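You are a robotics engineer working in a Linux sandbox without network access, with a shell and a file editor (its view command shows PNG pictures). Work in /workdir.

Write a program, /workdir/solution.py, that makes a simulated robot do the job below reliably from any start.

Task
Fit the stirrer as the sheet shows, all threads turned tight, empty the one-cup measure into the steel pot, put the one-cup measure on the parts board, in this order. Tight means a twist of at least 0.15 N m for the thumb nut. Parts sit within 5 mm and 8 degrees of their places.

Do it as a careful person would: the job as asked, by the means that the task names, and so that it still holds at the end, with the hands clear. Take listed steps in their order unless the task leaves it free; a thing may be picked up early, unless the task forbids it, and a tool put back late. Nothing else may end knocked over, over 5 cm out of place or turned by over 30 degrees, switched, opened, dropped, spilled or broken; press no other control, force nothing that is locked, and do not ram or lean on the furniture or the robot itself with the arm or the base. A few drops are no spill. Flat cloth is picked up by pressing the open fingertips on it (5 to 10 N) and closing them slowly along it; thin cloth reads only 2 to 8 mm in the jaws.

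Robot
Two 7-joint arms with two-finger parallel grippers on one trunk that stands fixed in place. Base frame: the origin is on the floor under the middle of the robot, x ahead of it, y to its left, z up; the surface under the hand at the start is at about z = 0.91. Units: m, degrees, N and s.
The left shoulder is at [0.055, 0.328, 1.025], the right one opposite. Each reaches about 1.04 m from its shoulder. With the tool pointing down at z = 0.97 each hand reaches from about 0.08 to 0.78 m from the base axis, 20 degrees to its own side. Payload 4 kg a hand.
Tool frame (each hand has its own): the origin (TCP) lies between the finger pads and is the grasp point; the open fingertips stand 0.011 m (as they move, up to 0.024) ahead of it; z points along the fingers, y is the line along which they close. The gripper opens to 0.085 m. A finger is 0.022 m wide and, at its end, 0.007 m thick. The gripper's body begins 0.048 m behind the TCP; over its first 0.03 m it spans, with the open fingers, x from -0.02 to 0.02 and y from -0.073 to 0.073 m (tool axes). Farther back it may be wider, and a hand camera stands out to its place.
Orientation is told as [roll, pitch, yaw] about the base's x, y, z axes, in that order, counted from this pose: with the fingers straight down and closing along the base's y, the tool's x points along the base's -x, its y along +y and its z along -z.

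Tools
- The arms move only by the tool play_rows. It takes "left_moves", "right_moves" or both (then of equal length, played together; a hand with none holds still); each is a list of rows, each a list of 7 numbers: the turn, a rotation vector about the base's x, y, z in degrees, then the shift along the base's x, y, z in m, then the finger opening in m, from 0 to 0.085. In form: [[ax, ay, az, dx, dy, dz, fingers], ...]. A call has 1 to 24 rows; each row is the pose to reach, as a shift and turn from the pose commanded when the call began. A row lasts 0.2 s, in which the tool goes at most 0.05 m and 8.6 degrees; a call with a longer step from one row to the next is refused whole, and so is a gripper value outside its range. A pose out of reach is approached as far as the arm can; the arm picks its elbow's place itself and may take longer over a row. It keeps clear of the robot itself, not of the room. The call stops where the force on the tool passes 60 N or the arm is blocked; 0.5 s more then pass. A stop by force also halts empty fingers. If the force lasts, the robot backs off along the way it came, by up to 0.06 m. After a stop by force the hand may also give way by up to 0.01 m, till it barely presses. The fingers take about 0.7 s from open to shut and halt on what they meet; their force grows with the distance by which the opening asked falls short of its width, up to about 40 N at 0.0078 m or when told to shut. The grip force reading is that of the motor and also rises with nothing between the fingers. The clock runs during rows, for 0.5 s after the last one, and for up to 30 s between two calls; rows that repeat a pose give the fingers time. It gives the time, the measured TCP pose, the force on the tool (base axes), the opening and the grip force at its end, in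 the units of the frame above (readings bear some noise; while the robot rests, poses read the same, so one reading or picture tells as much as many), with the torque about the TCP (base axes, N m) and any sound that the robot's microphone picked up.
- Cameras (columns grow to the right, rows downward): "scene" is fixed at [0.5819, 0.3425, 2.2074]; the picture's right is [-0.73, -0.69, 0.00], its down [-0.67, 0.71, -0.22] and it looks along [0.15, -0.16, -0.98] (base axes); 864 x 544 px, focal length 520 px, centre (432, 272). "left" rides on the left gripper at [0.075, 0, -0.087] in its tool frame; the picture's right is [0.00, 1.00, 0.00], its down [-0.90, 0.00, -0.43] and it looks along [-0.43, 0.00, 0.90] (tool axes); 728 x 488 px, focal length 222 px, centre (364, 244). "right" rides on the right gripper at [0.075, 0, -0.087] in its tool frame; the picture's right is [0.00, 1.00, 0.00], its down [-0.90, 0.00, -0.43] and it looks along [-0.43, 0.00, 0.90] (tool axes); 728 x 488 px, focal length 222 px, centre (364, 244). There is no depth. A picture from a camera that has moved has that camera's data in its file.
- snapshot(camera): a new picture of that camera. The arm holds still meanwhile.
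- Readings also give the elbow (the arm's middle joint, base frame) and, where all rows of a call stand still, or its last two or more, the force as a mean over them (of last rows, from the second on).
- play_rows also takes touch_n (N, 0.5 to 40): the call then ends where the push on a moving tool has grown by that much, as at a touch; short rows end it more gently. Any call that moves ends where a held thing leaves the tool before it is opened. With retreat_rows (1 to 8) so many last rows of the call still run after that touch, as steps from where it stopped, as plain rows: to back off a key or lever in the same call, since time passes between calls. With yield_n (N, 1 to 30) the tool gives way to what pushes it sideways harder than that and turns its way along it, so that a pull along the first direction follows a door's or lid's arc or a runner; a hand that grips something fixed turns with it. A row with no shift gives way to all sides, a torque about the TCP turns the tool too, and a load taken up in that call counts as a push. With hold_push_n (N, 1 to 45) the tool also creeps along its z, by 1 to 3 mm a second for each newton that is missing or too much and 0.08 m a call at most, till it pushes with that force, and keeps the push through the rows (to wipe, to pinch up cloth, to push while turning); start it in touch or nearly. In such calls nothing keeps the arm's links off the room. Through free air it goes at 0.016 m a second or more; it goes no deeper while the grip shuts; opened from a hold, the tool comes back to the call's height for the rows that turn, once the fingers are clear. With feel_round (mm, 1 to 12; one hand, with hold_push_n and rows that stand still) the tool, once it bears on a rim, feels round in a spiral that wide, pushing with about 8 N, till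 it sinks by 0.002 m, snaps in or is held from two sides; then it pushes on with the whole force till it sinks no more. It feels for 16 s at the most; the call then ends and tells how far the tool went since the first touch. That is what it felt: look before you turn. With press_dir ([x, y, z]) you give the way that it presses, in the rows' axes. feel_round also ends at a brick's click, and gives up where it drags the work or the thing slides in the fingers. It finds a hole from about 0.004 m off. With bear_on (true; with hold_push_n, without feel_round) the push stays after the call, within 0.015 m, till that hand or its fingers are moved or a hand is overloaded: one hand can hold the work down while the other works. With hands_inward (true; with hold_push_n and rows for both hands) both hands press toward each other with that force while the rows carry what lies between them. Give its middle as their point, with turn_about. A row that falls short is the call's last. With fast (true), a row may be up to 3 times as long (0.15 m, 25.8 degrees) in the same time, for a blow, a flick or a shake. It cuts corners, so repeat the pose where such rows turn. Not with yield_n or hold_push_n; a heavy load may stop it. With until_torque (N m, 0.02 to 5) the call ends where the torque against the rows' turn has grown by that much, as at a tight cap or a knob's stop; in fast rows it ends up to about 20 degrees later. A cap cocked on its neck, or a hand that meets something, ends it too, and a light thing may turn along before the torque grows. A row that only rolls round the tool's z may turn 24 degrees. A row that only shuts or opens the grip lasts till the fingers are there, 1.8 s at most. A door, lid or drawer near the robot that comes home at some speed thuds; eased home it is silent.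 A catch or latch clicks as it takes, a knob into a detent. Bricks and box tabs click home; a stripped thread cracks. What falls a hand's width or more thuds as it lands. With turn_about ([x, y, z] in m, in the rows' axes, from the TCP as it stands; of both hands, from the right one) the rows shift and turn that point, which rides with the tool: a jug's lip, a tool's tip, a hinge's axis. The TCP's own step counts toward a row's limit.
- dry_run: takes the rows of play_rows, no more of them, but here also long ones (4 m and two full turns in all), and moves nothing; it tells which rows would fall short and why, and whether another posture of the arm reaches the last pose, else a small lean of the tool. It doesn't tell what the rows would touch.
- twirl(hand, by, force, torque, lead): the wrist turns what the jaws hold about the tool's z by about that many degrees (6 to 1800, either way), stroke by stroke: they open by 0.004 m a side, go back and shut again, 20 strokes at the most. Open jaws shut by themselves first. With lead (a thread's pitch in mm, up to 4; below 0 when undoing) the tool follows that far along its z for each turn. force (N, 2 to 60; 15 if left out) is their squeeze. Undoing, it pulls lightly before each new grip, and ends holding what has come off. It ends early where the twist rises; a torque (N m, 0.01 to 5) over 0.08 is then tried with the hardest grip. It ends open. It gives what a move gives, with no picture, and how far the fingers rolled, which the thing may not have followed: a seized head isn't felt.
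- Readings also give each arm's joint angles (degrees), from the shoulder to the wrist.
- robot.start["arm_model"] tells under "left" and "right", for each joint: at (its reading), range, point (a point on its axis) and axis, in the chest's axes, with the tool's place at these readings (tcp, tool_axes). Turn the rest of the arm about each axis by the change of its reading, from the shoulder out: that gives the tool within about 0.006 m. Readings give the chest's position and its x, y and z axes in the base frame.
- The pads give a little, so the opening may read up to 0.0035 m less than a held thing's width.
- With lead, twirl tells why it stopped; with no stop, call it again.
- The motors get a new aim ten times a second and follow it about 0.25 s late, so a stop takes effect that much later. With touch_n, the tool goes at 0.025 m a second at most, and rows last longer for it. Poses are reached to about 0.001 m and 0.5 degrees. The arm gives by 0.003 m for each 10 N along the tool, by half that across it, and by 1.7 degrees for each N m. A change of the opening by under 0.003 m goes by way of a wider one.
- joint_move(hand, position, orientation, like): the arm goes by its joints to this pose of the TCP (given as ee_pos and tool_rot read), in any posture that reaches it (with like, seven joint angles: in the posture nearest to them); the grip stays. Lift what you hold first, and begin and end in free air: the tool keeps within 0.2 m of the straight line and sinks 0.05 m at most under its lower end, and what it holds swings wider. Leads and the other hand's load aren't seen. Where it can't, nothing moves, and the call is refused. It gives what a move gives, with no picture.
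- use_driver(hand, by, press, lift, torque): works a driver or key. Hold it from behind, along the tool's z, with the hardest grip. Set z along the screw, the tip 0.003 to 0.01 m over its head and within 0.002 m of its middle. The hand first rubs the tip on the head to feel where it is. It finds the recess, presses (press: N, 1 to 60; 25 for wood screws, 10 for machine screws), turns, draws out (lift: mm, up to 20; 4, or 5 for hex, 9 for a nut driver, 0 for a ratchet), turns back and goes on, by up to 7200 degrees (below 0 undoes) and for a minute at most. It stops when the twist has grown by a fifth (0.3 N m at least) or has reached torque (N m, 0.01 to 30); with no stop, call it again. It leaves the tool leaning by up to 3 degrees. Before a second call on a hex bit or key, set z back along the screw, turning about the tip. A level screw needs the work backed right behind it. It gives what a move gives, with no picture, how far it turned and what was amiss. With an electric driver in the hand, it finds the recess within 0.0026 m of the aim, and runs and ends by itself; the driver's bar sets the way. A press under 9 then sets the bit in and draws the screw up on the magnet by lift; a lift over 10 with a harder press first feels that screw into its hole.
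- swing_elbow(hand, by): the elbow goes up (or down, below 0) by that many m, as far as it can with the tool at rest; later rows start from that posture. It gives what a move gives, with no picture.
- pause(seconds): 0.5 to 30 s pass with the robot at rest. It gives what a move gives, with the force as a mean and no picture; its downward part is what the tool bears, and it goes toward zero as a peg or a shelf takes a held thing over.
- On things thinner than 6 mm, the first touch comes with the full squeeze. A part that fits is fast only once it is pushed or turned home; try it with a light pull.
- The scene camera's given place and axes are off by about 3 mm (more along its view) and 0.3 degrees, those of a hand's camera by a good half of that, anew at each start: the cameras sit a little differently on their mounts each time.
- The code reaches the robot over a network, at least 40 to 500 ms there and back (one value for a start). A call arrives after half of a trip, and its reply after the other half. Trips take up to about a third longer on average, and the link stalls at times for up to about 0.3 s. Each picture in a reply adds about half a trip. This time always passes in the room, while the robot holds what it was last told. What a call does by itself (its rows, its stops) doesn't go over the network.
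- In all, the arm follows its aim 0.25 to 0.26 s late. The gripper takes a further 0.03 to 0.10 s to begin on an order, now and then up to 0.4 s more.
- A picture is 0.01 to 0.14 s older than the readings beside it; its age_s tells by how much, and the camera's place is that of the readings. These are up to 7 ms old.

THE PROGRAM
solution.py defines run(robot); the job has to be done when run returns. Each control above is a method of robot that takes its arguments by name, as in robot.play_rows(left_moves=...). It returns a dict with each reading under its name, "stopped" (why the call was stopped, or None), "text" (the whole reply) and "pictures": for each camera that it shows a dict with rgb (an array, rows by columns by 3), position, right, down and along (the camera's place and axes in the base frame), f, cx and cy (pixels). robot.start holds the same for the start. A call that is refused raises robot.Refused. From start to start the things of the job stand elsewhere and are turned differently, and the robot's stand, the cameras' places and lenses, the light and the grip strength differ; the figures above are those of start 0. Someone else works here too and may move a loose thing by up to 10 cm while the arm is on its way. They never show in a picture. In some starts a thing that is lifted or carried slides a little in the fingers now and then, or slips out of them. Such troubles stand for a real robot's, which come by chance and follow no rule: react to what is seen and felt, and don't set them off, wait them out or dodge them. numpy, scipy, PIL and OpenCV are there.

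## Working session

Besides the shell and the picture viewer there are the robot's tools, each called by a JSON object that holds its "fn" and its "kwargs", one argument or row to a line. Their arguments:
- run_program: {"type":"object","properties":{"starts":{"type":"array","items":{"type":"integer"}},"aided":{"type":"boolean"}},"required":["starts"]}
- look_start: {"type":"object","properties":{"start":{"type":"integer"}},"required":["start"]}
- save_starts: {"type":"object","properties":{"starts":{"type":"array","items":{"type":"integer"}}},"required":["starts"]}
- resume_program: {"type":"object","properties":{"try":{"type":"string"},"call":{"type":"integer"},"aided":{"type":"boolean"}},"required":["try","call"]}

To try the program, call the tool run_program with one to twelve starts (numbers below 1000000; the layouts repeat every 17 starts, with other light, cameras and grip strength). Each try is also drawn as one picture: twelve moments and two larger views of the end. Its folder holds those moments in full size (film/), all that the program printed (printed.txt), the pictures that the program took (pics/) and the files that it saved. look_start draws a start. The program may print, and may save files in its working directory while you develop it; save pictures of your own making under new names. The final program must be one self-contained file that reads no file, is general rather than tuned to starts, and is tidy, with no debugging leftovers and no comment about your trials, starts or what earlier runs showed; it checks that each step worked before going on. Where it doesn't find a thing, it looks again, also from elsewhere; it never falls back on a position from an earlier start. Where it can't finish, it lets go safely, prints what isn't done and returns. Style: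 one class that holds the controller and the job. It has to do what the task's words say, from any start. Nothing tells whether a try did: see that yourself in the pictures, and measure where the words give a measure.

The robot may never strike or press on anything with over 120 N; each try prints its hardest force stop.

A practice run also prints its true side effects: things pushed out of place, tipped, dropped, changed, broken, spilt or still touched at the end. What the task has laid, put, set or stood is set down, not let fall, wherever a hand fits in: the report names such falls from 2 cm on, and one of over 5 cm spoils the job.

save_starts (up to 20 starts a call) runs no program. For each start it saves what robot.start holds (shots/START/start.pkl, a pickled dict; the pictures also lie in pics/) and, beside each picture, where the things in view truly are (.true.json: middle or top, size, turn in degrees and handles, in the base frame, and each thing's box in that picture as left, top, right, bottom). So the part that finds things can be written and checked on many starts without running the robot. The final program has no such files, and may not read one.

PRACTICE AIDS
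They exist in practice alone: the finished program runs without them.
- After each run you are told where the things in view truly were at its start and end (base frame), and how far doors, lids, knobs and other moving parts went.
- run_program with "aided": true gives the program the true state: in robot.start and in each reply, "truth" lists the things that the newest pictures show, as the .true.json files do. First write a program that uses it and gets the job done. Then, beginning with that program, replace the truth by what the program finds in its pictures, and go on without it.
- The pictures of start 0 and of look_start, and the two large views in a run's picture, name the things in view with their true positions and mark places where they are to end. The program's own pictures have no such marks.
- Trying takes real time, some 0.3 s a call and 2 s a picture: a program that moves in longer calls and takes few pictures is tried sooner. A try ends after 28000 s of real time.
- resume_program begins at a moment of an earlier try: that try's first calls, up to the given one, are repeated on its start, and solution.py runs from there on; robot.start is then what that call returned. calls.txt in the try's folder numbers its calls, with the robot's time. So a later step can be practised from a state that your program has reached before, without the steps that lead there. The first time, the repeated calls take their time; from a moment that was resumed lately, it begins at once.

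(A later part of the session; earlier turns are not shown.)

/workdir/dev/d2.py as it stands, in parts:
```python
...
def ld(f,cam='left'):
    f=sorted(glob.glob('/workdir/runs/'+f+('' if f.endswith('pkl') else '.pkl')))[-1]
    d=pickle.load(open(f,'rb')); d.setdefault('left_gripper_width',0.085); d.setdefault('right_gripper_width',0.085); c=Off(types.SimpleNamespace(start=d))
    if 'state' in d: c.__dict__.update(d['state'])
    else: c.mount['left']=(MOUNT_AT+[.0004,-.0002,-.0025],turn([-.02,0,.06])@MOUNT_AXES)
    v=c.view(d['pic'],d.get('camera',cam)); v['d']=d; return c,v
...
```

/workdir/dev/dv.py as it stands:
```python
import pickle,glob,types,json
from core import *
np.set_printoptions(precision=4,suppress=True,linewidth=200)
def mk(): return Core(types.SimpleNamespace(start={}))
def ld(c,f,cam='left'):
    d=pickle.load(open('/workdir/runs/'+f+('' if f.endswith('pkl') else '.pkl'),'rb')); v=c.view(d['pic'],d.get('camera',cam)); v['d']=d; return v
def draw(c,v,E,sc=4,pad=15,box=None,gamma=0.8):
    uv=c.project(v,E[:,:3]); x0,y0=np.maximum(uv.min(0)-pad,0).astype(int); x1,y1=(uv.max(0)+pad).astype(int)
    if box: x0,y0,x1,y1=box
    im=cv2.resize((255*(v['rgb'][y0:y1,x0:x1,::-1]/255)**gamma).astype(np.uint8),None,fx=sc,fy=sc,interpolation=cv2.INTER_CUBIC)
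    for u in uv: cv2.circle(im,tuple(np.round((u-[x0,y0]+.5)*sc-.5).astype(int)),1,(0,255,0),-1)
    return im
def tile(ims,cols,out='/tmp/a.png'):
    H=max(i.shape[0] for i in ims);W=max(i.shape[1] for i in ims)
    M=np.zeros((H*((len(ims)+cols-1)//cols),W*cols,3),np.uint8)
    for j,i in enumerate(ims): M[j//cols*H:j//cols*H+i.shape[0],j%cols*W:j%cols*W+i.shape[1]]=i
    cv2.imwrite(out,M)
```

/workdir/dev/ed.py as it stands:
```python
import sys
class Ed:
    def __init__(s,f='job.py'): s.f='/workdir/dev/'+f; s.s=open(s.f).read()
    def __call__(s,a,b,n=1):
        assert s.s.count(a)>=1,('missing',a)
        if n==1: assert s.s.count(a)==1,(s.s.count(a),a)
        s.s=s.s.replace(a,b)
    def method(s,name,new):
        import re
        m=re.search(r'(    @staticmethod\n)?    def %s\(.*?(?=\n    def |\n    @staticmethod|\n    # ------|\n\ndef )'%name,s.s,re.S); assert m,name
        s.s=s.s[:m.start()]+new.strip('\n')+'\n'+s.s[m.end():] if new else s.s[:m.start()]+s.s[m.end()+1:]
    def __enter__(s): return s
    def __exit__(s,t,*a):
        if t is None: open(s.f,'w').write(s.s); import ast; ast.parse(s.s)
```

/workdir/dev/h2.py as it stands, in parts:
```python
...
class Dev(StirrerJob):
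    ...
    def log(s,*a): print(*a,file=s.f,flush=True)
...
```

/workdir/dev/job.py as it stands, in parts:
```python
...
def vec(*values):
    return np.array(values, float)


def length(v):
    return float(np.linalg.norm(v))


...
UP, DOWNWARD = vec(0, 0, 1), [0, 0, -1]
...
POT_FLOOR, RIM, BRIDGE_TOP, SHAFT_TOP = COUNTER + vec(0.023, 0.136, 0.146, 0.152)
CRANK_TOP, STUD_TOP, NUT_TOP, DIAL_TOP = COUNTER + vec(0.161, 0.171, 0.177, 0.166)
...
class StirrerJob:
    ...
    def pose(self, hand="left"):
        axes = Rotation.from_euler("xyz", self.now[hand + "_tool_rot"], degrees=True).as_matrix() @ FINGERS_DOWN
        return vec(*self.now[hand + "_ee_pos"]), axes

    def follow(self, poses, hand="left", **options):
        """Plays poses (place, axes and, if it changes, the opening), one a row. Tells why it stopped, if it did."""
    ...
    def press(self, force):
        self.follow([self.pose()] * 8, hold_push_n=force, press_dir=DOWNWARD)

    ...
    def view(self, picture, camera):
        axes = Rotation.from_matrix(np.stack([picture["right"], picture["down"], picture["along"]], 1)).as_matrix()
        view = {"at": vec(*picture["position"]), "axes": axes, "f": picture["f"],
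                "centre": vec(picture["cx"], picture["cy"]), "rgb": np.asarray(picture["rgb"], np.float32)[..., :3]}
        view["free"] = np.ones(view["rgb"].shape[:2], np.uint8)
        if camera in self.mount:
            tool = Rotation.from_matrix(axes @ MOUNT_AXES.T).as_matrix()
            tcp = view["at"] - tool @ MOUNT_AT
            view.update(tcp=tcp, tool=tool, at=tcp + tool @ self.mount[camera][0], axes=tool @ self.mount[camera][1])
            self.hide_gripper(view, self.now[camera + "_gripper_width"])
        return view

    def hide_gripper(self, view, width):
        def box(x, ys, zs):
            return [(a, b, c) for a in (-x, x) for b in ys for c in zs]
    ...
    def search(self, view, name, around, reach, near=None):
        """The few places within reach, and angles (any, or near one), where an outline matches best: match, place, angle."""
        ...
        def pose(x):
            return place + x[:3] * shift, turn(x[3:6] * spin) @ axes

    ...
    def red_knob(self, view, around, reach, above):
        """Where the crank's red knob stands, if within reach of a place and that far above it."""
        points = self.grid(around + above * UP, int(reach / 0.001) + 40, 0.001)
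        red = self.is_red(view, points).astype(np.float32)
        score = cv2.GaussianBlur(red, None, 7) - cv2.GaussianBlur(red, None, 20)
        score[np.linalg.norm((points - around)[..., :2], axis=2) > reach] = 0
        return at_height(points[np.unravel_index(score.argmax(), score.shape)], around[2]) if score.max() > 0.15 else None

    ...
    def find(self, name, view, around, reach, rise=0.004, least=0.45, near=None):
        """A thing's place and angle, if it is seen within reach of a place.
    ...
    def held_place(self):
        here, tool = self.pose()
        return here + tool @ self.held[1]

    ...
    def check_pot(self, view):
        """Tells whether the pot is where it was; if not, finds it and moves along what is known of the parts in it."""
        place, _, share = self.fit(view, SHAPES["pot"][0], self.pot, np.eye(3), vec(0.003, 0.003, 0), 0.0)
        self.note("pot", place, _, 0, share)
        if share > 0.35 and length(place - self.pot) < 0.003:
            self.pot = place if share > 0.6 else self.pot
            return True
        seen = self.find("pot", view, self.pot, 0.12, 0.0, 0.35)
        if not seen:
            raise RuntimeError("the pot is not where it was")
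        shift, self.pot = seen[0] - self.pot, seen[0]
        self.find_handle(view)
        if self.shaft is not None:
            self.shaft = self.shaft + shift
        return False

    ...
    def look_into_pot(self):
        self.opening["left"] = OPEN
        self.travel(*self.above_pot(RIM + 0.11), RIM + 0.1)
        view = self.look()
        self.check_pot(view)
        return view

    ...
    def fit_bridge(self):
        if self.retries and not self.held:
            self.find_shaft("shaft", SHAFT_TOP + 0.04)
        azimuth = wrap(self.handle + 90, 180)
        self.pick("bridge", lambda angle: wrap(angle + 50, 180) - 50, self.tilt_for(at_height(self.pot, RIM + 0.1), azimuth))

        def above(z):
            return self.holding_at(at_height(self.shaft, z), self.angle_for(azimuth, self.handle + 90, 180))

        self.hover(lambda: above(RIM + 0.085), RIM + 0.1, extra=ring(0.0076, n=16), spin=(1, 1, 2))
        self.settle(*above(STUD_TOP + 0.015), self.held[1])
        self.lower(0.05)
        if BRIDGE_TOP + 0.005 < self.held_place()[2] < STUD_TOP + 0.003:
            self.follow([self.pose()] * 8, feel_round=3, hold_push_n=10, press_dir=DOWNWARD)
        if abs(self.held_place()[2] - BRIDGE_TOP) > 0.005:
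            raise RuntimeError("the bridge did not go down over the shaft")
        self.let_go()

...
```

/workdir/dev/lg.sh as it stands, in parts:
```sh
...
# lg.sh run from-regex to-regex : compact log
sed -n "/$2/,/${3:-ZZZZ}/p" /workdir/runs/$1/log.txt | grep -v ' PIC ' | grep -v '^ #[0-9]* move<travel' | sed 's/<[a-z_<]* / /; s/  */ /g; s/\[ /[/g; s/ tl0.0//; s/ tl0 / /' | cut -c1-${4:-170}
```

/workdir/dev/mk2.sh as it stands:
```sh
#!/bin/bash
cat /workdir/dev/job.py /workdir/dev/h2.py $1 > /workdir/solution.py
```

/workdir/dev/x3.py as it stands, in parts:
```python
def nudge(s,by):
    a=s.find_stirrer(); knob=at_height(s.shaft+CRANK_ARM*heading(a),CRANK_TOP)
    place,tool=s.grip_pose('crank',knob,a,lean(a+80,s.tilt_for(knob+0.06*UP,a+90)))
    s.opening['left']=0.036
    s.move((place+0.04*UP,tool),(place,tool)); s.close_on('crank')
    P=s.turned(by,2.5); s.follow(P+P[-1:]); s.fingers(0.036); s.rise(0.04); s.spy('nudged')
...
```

View /tmp/a.png

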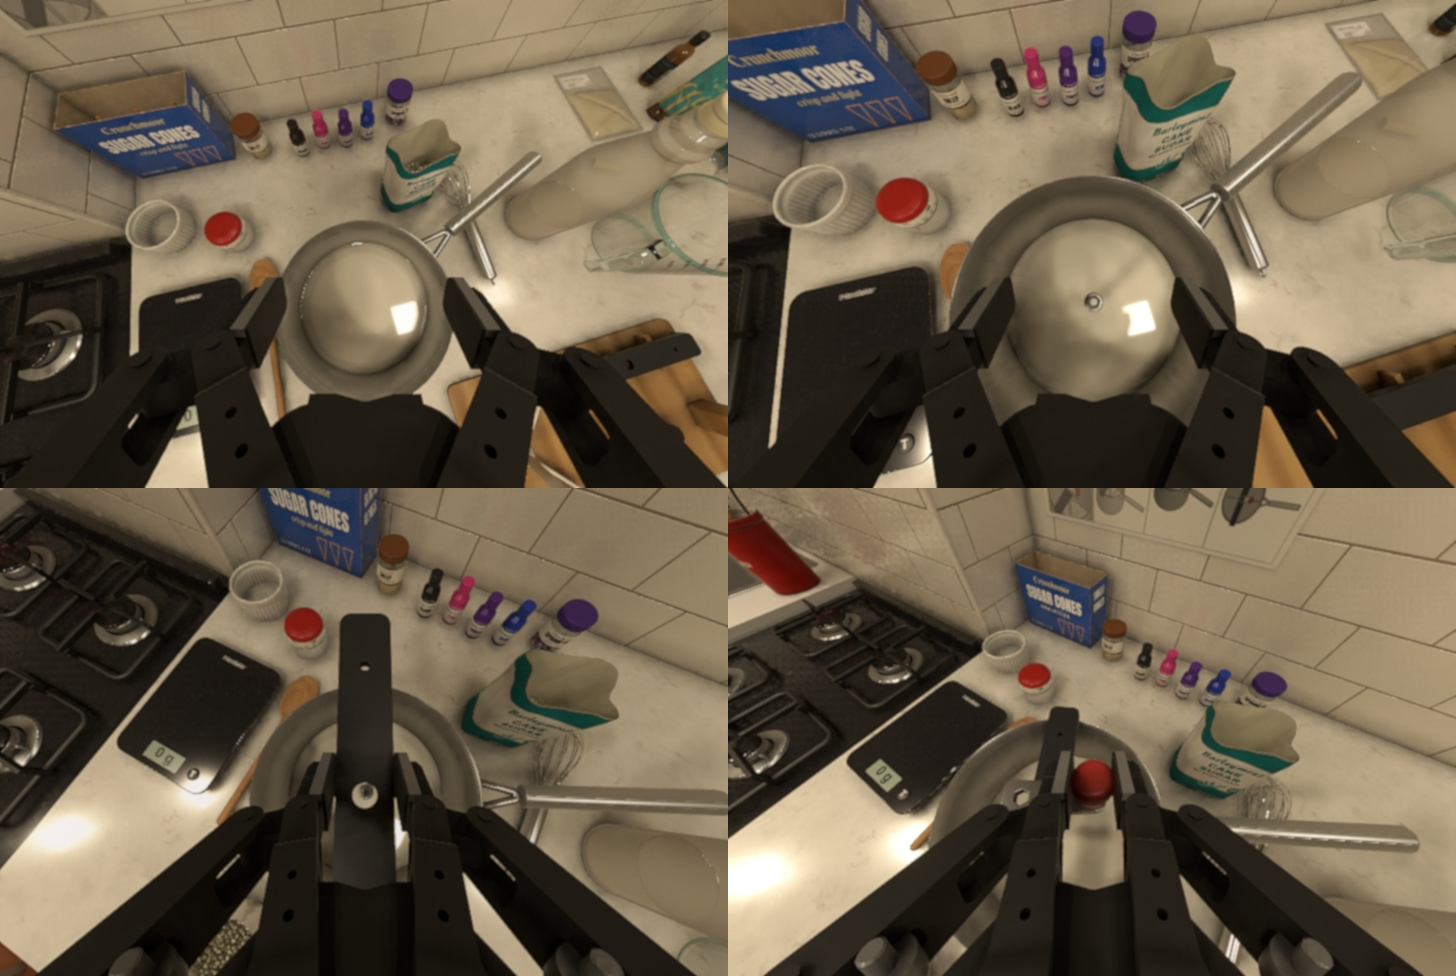

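{"fn": "run_program", "kwargs": {
  "starts": [241,236],
  "aided": true
}}

```text
start 241: the program ran to its end; ended at 745 s after 283 calls; force stops 0; side effects: none; picture: runs/048_start241/film.png
truly, at the start (base frame, m): stirring paddle middle [0.512, -0.023, 0.992], turned -43.0 degrees; stirrer bridge middle [0.588, -0.218, 0.934], turned -88.0 degrees; crank arm middle [0.465, -0.163, 0.94], turned -80.0 degrees; milk thermometer middle [0.492, -0.315, 0.98], turned -88.0 degrees; thumb nut middle [0.484, -0.244, 0.926], turned -88.0 degrees; one-cup measure middle [0.497, 0.212, 0.936], turned 174.0 degrees; steel pot middle [0.811, 0.066, 1.0], turned -64.0 degrees; parts board top [0.516, -0.148, 0.918], turned -88.0 degrees; parts board middle [0.516, -0.148, 0.939], turned -88.0 degrees; kitchen scale tare button middle [0.674, 0.38, 0.929], slid to -0.0 (shut 0.0, open 0.002); cooker oven dial middle [0.39, 0.63, 0.833], turned to 0.0 degrees (shut 0.0, open 260.0); glass measuring jug middle [0.757, -0.323, 0.968], turned -78.0 degrees; top left drawer unit drawer middle [0.622, 0.222, 0.779], slid to 0.0 (shut 0.0, open 0.475); kitchen scale middle [0.76, 0.435, 0.919], turned -90.0 degrees
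truly, at the end (base frame, m): stirring paddle middle [0.769, 0.151, 1.007], turned -62.0 degrees; stirrer bridge middle [0.768, 0.15, 1.046], turned 27.0 degrees; crank arm middle [0.78, 0.13, 1.085], turned -63.0 degrees; milk thermometer middle [0.84, 0.186, 1.014], turned -45.0 degrees; thumb nut middle [0.769, 0.151, 1.079], turned -22.0 degrees; one-cup measure middle [0.505, -0.052, 0.944], turned 106.0 degrees; steel pot middle [0.812, 0.066, 1.0], turned -63.0 degrees; parts board top [0.516, -0.148, 0.918], turned -88.0 degrees; parts board middle [0.516, -0.148, 0.939], turned -88.0 degrees; milk bottle cap middle [0.849, -0.198, 1.158], turned -90.0 degrees; orange bottle cap middle [0.793, -0.727, 1.085], turned 178.0 degrees; glass milk bottle middle [0.849, -0.198, 1.036], turned -90.0 degrees; short whisk middle [0.87, -0.072, 0.937], turned 2.0 degrees; small milk bottle middle [0.793, -0.727, 1.0], turned 178.0 degrees; orange bottle cap middle [0.84, -0.666, 1.085], turned -128.0 degrees; glass measuring jug middle [0.757, -0.323, 0.968], turned -78.0 degrees
truly, parts that move: kitchen scale tare button slides from 0 (shut) to 2 (open) mm: -0 at the start, -0 to -0 on the way, -0 at the end; cooker oven dial turns from 0 (shut) to 260 (open) degrees: 0 at the start, 0 to 0 on the way, 0 at the end; top left drawer unit drawer slides from 0 (shut) to 475 (open) mm: 0 at the start, 0 to 0 on the way, 0 at the end; dial turns from 0 (shut) to 355 (open) degrees: 0 at the start, 0 to 0 on the way, 0 at the end
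Done.

start 236: the program ran to its end; ended at 656 s after 282 calls; force stops 0; side effects: none; picture: runs/048_start236/film.png
truly, at the start (base frame, m): stirring paddle middle [0.562, -0.033, 0.992], turned -43.0 degrees; stirrer bridge middle [0.638, -0.228, 0.934], turned -88.0 degrees; crank arm middle [0.514, -0.173, 0.94], turned -80.0 degrees; milk thermometer middle [0.542, -0.326, 0.98], turned -88.0 degrees; thumb nut middle [0.534, -0.254, 0.926], turned -88.0 degrees; one-cup measure middle [0.552, 0.246, 0.936], turned -134.0 degrees; steel pot middle [0.861, 0.066, 1.0], turned -64.0 degrees; parts board top [0.566, -0.158, 0.918], turned -88.0 degrees; parts board middle [0.566, -0.158, 0.939], turned -88.0 degrees; kitchen scale tare button middle [0.724, 0.38, 0.929], slid to -0.0 (shut 0.0, open 0.002); cooker oven dial middle [0.44, 0.63, 0.833], turned to 0.0 degrees (shut 0.0, open 260.0)
truly, at the end (base frame, m): stirring paddle middle [0.82, 0.152, 1.007], turned -62.0 degrees; stirrer bridge middle [0.822, 0.152, 1.046], turned 27.0 degrees; crank arm middle [0.831, 0.132, 1.085], turned -62.0 degrees; milk thermometer middle [0.893, 0.188, 1.014], turned -47.0 degrees; thumb nut middle [0.82, 0.152, 1.079], turned -16.0 degrees; one-cup measure middle [0.556, -0.07, 0.944], turned 104.0 degrees; steel pot middle [0.861, 0.065, 1.0], turned -64.0 degrees; parts board top [0.566, -0.158, 0.918], turned -88.0 degrees; parts board middle [0.566, -0.158, 0.939], turned -88.0 degrees; milk bottle cap middle [0.899, -0.198, 1.158], turned -90.0 degrees; glass milk bottle middle [0.899, -0.198, 1.036], turned -90.0 degrees; short whisk middle [0.92, -0.072, 0.937], turned 2.0 degrees; glass measuring jug middle [0.807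, -0.323, 0.968], turned -78.0 degrees; orange bottle cap middle [0.843, -0.727, 1.085], turned 178.0 degrees
truly, parts that move: kitchen scale tare button slides from 0 (shut) to 2 (open) mm: -0 at the start, -0 to -0 on the way, -0 at the end; cooker oven dial turns from 0 (shut) to 260 (open) degrees: 0 at the start, 0 to 0 on the way, 0 at the end; dial turns from 0 (shut) to 355 (open) degrees: 0 at the start, 0 to 0 on the way, 0 at the end; top left drawer unit drawer slides from 0 (shut) to 475 (open) mm: 0 at the start, 0 to 0 on the way, 0 at the end; left base cupboard door turns from 0 (shut) to 108 (open) degrees: 0 at the start, 0 to 0 on the way, 0 at the end; second left drawer unit drawer slides from 0 (shut) to 475 (open) mm: 0 at the start, 0 to 0 on the way, 0 at the end
Trouble: the bridge left the fingers.
Done.
```

```bash
cd /workdir/dev; sed -n '1,/== centre_crank/p' /workdir/runs/048_start241/log.txt | sed 's/  */ /g; s/\[ /[/g; s/<[a-z_<]* / /; s/ tl0.0 sc/ sc/; s/ tl0 z/ z/' | cut -c1-200 | grep -v PIC|  grep  '^ > \|==\|lower\|fit_bridge\|SPY' | head -70; grep "> mount" /workdir/runs/04[1-8]*/log.txt | awk '{print $1,$4,$5,$6,$7,$8,$NF}' | sed 's/.*runs.//' | tail -12
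```

```text
== prepare from call 0
 > pot [0.7717 0.1488 1.046 ] y0.0 sc0.84 sh0.83 TRUE [0.7696 0.1509] y-64 z0.928-1.072
 > mount [-1.9112 -0.409 1.1677] y0.1 tl0.2 sc0.00 sh0.86 
 > mount [-0.2641 1.9669 -0.8842] y0.1 tl0.1 sc0.00 sh0.97 
 > pot [0.7698 0.1511 1.046 ] y0.0 sc0.00 sh0.75 TRUE [0.7696 0.1509] y-64 z0.928-1.072
 > handle [0.7698 0.1511 1.046 ] y-63.2 sc0.74 sh0.00 TRUE [0.7696 0.1509] y-64 z0.928-1.072
 > handle [0.7698 0.1511 1.046 ] y-62.6 sc0.74 sh0.00 TRUE [0.7696 0.1509] y-64 z0.928-1.072
 > board [0.5159 -0.1475 0.918 ] y91.6 sc0.88 sh0.90 TRUE [0.516 -0.148] y-88 z0.910-0.968
== fit_paddle from call 11
 > paddle [0.5132 -0.0213 0.918 ] y46.7 sc0.83 sh0.75 TRUE [0.512 -0.023] y-43 z0.918-1.066
 > paddle [0.5127 -0.0226 0.918 ] y46.7 sc0.96 sh1.00 TRUE [0.512 -0.023] y-43 z0.918-1.066
 > paddle [0.5126 -0.0226 0.918 ] y46.7 sc0.86 sh1.00 TRUE [0.512 -0.023] y-43 z0.918-1.066
 > held paddle [0.7695 0.1532 1.091 ] y27.0 tl0.4 sc0.00 sh0.83 TRUE [0.769 0.152] y-62 z1.091-1.240
 > pot [0.7703 0.1508 1.046 ] y0.0 sc0.00 sh0.82 TRUE [0.7696 0.1509] y-64 z0.928-1.072
 #26 lower t66 [0.7711 0.1499 1.0751] az-13.2 tl39.8 F [-0.4, -0.6, -0.9] T -0.01 w 0.0124
 #27 lower t68 [0.7708 0.1495 1.0501] az-13.2 tl39.9 F [-0.8, -0.3, 0.1] T -0.03 w 0.0124
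 #28 lower t73 [0.7705 0.1497 1.0354] az-13.1 tl40.1 F [-0.1, 0.4, 0.3] T 0.02 w 0.0124 stopped in row 19 TOUCH
 > shaft [0.7704 0.1505 1.062 ] y0.0 sc0.78 sh0.85 TRUE [0.771 0.15 ] y-62 z0.933-1.081
== fit_bridge from call 32
 > bridge [0.5884 -0.2173 0.944 ] y91.6 sc0.81 sh0.85 TRUE [0.588 -0.218] y-88 z0.924-0.944
 > bridge [0.5882 -0.2166 0.944 ] y91.6 sc0.63 sh0.80 TRUE [0.588 -0.218] y-88 z0.924-0.944
 > bridge [0.5881 -0.2175 0.944 ] y91.6 sc0.60 sh0.91 TRUE [0.588 -0.218] y-88 z0.924-0.944
 > held bridge [0.7708 0.1521 1.1309] y-152.3 tl0.1 sc0.00 sh0.82 TRUE [0.771 0.151] y28 z1.111-1.131
 > pot [0.7696 0.1506 1.046 ] y0.0 sc0.00 sh0.58 TRUE [0.7696 0.1509] y-64 z0.928-1.072
 #47 lower t121 [0.7702 0.1502 1.0814] az27.3 tl40.1 F [0.6, 0.5, -1.3] T -0.01 w 0.0339
 #48 lower t124 [0.7703 0.1498 1.072 ] az27.3 tl39.7 F [0.0, -0.3, 0.7] T 0.03 w 0.0339 stopped in row 13 TOUCH
 #49 fit_bridge t142 [0.7669 0.1489 1.068 ] az26.3 tl40.5 F [1.0, -1.2, 7.5] T 0.0 w 0.0339 the left tool went since the first touch: [-0.0026, -0.0013, -0.0002]
== fit_crank from call 51
 > shaft [0.7679 0.1488 1.062 ] y0.0 sc0.71 sh0.85 TRUE [0.768 0.148] y-60 z0.933-1.081
 > hex [0.7679 0.1488 1.062 ] y-60.4 sc0.00 sh0.00 TRUE [0.768 0.148] y-60 z0.933-1.081
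 > crank [0.4688 -0.1848 0.926 ] y-81.3 sc0.76 sh0.88 TRUE [0.4689 -0.1854] y-80 z0.918-0.962
 > crank [0.4683 -0.1845 0.926 ] y-80.8 sc0.87 sh0.90 TRUE [0.4689 -0.1854] y-80 z0.918-0.962
 > crank [0.4682 -0.1843 0.926 ] y-82.1 sc0.60 sh0.65 TRUE [0.4689 -0.1854] y-80 z0.918-0.962
 > held crank [0.7902 0.1093 1.1163] y-58.6 tl1.0 sc0.00 sh0.70 TRUE [0.7907 0.1095] y-59 z1.108-1.152
 > pot [0.7684 0.1506 1.046 ] y0.0 sc0.00 sh0.69 TRUE [0.7681 0.1512] y-63 z0.928-1.072
 #72 lower t194 [0.7865 0.1068 1.1059] az29.4 tl51.0 F [0.3, 0.1, 0.2] T -0.01 w 0.0224 stopped in row 24 TOUCH
== start_nut from call 74
 > stud [0.7683 0.1498 1.081 ] y0.0 sc0.97 sh1.00 TRUE [0.768 0.149] y-60 z0.933-1.081
 > nut [0.4841 -0.2437 0.934 ] y0.0 sc0.88 sh1.00 TRUE [0.484 -0.244] y-88 z0.918-0.934
 > nut [0.4837 -0.2433 0.934 ] y0.0 sc0.86 sh1.00 TRUE [0.484 -0.244] y-88 z0.918-0.934
 > nut [0.4833 -0.2433 0.934 ] y0.0 sc0.79 sh0.94 TRUE [0.484 -0.244] y-88 z0.918-0.934
 > held nut [0.7456 0.1945 1.1414] y92.0 tl0.4 sc0.00 sh0.88 TRUE [0.746 0.194] y4 z1.125-1.141
 > pot [0.7688 0.1505 1.046 ] y0.0 sc0.00 sh0.63 TRUE [0.7681 0.1512] y-63 z0.928-1.072
 #95 lower t244 [0.763 0.1471 1.1069] az21.9 tl40.1 F [-1.0, 0.3, 1.3] T 0.02 w 0.0253 stopped in row 13 TOUCH
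 SPY before run down nut-paddle -8 crank-paddle 0 paddle -60
 > pot [0.7684 0.1514 1.046 ] y0.0 sc0.00 sh0.81 TRUE [0.7681 0.1512] y-63 z0.928-1.072
 > crank [0.7924 0.1071 1.071 ] y-59.9 sc0.00 sh0.38 TRUE [0.7934 0.1053] y-60 tl15 z1.049-1.110
 > shaft [0.7696 0.1465 1.062 ] y-59.9 sc0.00 sh0.38 TRUE [0.768 0.149] y-60 z0.933-1.081
 SPY seated nut-paddle 58 crank-paddle -11 paddle -60
== centre_crank from call 167
045_start220/log.txt: [ 1.4445 1.4525 -1.1161] y0.1 sh0.91
045_start220/log.txt: [-1.9258 0.2373 -1.0562] y-0.1 tl0.1 sh0.94
046_start212/log.txt: [-1.0969 -0.1096 -0.6701] y-0.2 tl0.1 sh0.87
046_start212/log.txt: [-0.1934 -1.0437 -0.5602] y-0.2 tl0.2 sh0.98
046_start215/log.txt: [ 0.336 0.1492 -0.0376] y0.0 sh0.94
046_start215/log.txt: [-0.6755 0.853 -2.501 ] y0.0 sh0.97
046_start216/log.txt: [ 0.6261 0.8259 -1.2575] y0.2 sh0.89
046_start216/log.txt: [-1.3337 -0.3711 0.7225] y-0.0 tl0.2 sh0.97
048_start236/log.txt: [-1.5469 0.1192 1.4129] y0.2 tl0.2 sh0.90
048_start236/log.txt: [-0.3542 0.4094 -1.3202] y0.1 tl0.3 sh0.96
048_start241/log.txt: [-1.9112 -0.409 1.1677] y0.1 tl0.2 sh0.86
048_start241/log.txt: [-0.2641 1.9669 -0.8842] y0.1 tl0.1 sh0.97
```

```bash
cd /workdir/runs; python - <<'EOF'
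import glob,re
for f in sorted(glob.glob('03[5-8]_*/log.txt')+glob.glob('04*_*/log.txt')):
    L=open(f).read().split('\n')
    for i,l in enumerate(L):
        if 'held bridge' in l:
            seg=L[i:i+12]; hv=[x for x in L[i-3:i] if 'hover' in x]
            z0=float(re.search(r'\[ *\S+ +\S+ +([0-9.]+)',hv[-1])[1]) if hv else 0
            zb=float(re.search(r'\[ *\S+ +\S+ +([0-9.]+)',l)[1])
            o=[]
            for x in seg:
                if re.match(r' #\d+ (lower<fit_bridge|fit_bridge)',x): 
                    z=float(re.search(r'\[ *\S+ +\S+ +([0-9.]+)',x)[1]); o.append(('T' if 'TOUCH' in x else 'F' if 'went since' in x or 'lower' not in x else '')+'%.1f'%((z-(z0-zb)-1.056)*1e3)+(re.search(r'touch: (\[.*?\])',x)[1] if 'went since' in x else ''))
            print(f[:12],re.search(r'y\S+ tl\S+',l)[0],re.search(r'TRUE.*',l)[0][-24:] if 'TRUE' in l else '',o[1:])
EOF
```

```text
035_start117 y-152.6 tl0.3 5 ] y27 tl0 z1.110-1.131 ['T-1.7']
035_start118 y-152.5 tl0.5 51] y28 tl0 z1.111-1.131 ['T13.9', 'F-0.8[0.0013, -0.0033, -0.0147]']
035_start120 y-152.6 tl0.2 51] y27 tl0 z1.111-1.131 ['T-1.1']
035_start122 y-152.8 tl1.3 51] y27 tl0 z1.110-1.130 ['T1.8']
035_start124 y-152.8 tl1.1 01] y27 tl0 z1.111-1.131 ['T12.7', 'F-2.4[0.0011, -0.0033, -0.0149]']
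035_start125 y-153.0 tl0.8 49] y27 tl0 z1.110-1.130 ['T12.9', 'F-2.1[0.0003, 0.0017, -0.015]']
035_start128 y-152.7 tl1.2 51] y27 tl0 z1.110-1.132 ['T-1.6']
035_start129 y-153.1 tl0.4 2 ] y27 tl0 z1.111-1.131 ['T-1.6']
035_start130 y-152.4 tl0.2 02] y28 tl0 z1.110-1.131 ['T-1.0']
035_start131 y-152.6 tl0.2   ] y27 tl0 z1.110-1.130 ['T1.6']
035_start132 y-153.2 tl0.3 48] y27 tl0 z1.111-1.131 ['T-0.6']
036_start119 y-152.8 tl0.8 15] y27 tl0 z1.111-1.132 ['T-0.9']
036_start122 y-152.4 tl1.6 5 ] y28 tl2 z1.101-1.131 ['F0.6[0.0016, 0.0031, -0.0149]']
036_start123 y-153.9 tl1.1 97] y26 tl2 z1.103-1.131 ['T0.7']
036_start127 y-152.4 tl0.4 1 ] y28 tl0 z1.111-1.131 ['T-0.6']
036_start131 y-154.0 tl0.4   ] y26 tl0 z1.110-1.130 ['T-0.5']
036_start133 y-153.0 tl0.5   ] y27 tl0 z1.110-1.132 ['T-1.1']
037_start123 y-153.7 tl0.3 01] y26 tl0 z1.112-1.132 ['T-0.5']
037_start133 y-152.8 tl0.3 01] y27 tl0 z1.111-1.133 ['T-0.1']
038_start117 y-152.6 tl0.2 5 ] y28 tl0 z1.110-1.130 ['T0.1']
038_start118 y-152.5 tl0.3 5 ] y28 tl0 z1.111-1.132 ['T0.2']
038_start123 y-152.4 tl0.5 99] y27 tl0 z1.111-1.131 ['T0.2']
038_start124 y-153.0 tl0.4 02] y27 tl0 z1.112-1.132 ['T14.6', 'F-0.5[0.002, -0.0033, -0.0149]']
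038_start128 y-152.5 tl0.4 51] y28 tl0 z1.111-1.131 ['T-0.4']
038_start131 y-152.2 tl0.1 01] y28 tl0 z1.110-1.130 ['T0.4']
038_start133 y-152.4 tl0.3   ] y28 tl0 z1.110-1.130 ['T0.2']
041_start204 y-152.9 tl0.5 49] y27 tl0 z1.111-1.132 ['T0.0']
041_start205 y-152.7 tl0.4 49] y27 tl1 z1.105-1.130 ['T4.0']
041_start206 y-152.9 tl0.2 5 ] y27 tl0 z1.111-1.132 ['T-0.5']
041_start207 y-152.8 tl0.4 49] y27 tl0 z1.111-1.132 ['T-0.2']
041_start208 y-152.8 tl0.2   ] y27 tl0 z1.111-1.133 ['T-0.4']
041_start209 y-152.5 tl0.3 99] y27 tl0 z1.110-1.131 ['T0.2']
041_start210 y-152.7 tl0.2 49] y27 tl0 z1.112-1.132 ['T-0.1']
041_start211 y-157.0 tl0.1 98] y23 tl0 z1.109-1.130 ['T14.5', 'F-0.2[0.001, 0.0002, -0.0148]']
041_start212 y-152.6 tl0.4 98] y27 tl0 z1.111-1.132 ['T0.1']
041_start214 y-152.4 tl0.3 01] y28 tl0 z1.111-1.133 ['T0.3']
041_start215 y-152.3 tl0.3   ] y28 tl0 z1.111-1.131 ['T-0.4']
042_start216 y-152.3 tl0.2 99] y27 tl1 z1.107-1.132 ['T16.4', 'F1.4[0.0018, 0.0016, -0.0149]']
042_start217 y-153.8 tl0.1 49] y26 tl0 z1.110-1.131 ['T0.2']
043_start218 y-152.6 tl0.4 98] y27 tl0 z1.109-1.131 ['T-0.2']
044_start219 y-152.8 tl0.1 49] y27 tl0 z1.111-1.131 ['T-0.0']
045_start215 y-152.7 tl0.2 99] y27 tl0 z1.110-1.130 ['T-0.2']
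045_start220 y-153.1 tl0.5 48] y27 tl0 z1.110-1.131 ['T-0.1']
046_start212 y-152.8 tl0.3 99] y27 tl0 z1.111-1.131 ['T14.7', 'F-0.5[-0.0026, -0.0006, -0.0002]']
046_start215 y-152.3 tl0.2 99] y28 tl0 z1.109-1.130 ['T0.5']
046_start216 y-153.6 tl0.7 97] y26 tl0 z1.110-1.131 ['T0.3']
048_start236 y-152.5 tl0.7 15] y27 tl0 z1.111-1.132 ['T-0.6']
048_start241 y-152.3 tl0.1 51] y28 tl0 z1.111-1.131 ['T6.8', 'F2.8[-0.0026, -0.0013, -0.0002]']
```

```bash
cd /workdir/dev; cat > t11.py <<'EOF'
from d2 import *
from PIL import Image
def png(n,w):
    f='/workdir/runs/047_start241/pics/%s_left'%n; p=json.load(open(f+'.json')); p['rgb']=np.asarray(Image.open(f+'.png').convert('RGB')); c.now['left_gripper_width']=w; return c.view(p,'left')
c,v=ld('048_start241/p031') if glob.glob('/workdir/runs/048_start241/p031.pkl') else ld('048_start241/p03*')
for n,w in (('043',.085),('061',.034),('080',.085),('096',.034),('107',.085),('122',.022),('124',.022)):
    v=png(n,w); print(n); c.find('pot',v,vec(.77,.15,RIM),0.02,0.0,0.3)
    if w>.08: c.find('shaft',v,vec(.767,.15,SHAFT_TOP),0.008,0.0)
EOF
python t11.py; cd /workdir/runs; for f in 038*/log.txt 041*/log.txt 048*/log.txt; do echo -n "${f:0:12} "; grep "SPY seated" $f | awk '{printf "%s ",$4}'; grep -A7 "truth: *$" $f | grep "^      \(nut\|paddle\) " | tail -2 | grep -o " y-*[0-9]*" | tr -d 'y\n' | awk '{printf "end %d", $2-$1}'; echo; done
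```

```text
043
   > pot [0.7695 0.1507 1.046 ] y0.0 tl0.0 sc0.66 sh0.54
   > shaft [0.7693 0.1502 1.062 ] y0.0 tl0.0 sc0.78 sh0.85
061
   > pot [0.7698 0.1503 1.046 ] y0.0 tl0.0 sc0.50 sh0.59
080
   > pot [0.7667 0.1507 1.046 ] y0.0 tl0.0 sc0.64 sh0.51
   > shaft [0.7647 0.1508 1.062 ] y0.0 tl0.0 sc0.75 sh0.79
096
   > pot [0.7671 0.1505 1.046 ] y0.0 tl0.0 sc0.49 sh0.51
107
   > pot [0.7649 0.1515 1.046 ] y0.0 tl0.0 sc0.58 sh0.46
   > shaft [0.7633 0.1509 1.062 ] y0.0 tl0.0 sc0.74 sh0.79
122
   > pot [0.7644 0.1518 1.046 ] y0.0 tl0.0 sc0.43 sh0.50
124
   > pot [0.7642 0.1515 1.046 ] y0.0 tl0.0 sc0.48 sh0.54
038_start117 60 60 49 end 49
038_start118 -6 -2 end -18
038_start123 57 61 end 45
038_start124 59 61 end 52
038_start128 57 61 end 43
038_start131 59 60 50 end 49
038_start133 57 55 end 38
041_start204 23 25 end 14
041_start205 67 69 end 52
041_start206 58 59 end 47
041_start207 62 58 end 43
041_start208 62 61 55 end 54
041_start209 69 69 end 50
041_start210 68 69 end 58
041_start211 59 61 end 49
041_start212 54 56 end 40
041_start213 
041_start214 60 60 end 47
041_start215 73 69 end 57
048_start236 65 64 end 46
048_start241 58 60 end 40
```

```bash
cd /workdir/dev; python - <<'EOF'
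from ed import *
with Ed() as rep:
    rep('''        if self.shaft is not None:
            self.shaft = self.shaft + shift
''','''        if self.shaft is not None and length(shift) > 0.01:
            self.shaft = self.shaft + shift
''')
    rep('''"""Tells whether the pot is where it was; if not, finds it and moves along what is known of the parts in it."""''',
        '''"""Tells whether the pot is where it was and finds it if not. Its parts go along with more than a nudge."""''')
    rep('''                return view
            z += 0.015
''','''                return view
            self.look_into_pot()
            z += 0.015
''')
    rep('''        if BRIDGE_TOP + 0.005 < self.held_place()[2] < STUD_TOP + 0.003:
            self.follow([self.pose()] * 8, feel_round=3, hold_push_n=10, press_dir=DOWNWARD)
        if abs(self.held_place()[2] - BRIDGE_TOP) > 0.005:
''','''        if BRIDGE_TOP + 0.003 < self.held_place()[2] < STUD_TOP + 0.003:
            self.press(6)
        if BRIDGE_TOP + 0.009 < self.held_place()[2] < STUD_TOP + 0.003:
            self.follow([self.pose()] * 8, feel_round=3, hold_push_n=10, press_dir=DOWNWARD)
        if abs(self.held_place()[2] - BRIDGE_TOP) > 0.009:
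''')
    rep('''        score[np.linalg.norm((points - around)[..., :2], axis=2) > reach] = 0
''','''        score[(np.linalg.norm((points - around)[..., :2], axis=2) > reach) | (points[..., 0] < self.front)] = 0
''')
EOF
./mk2.sh
```

```text
(no output)
```

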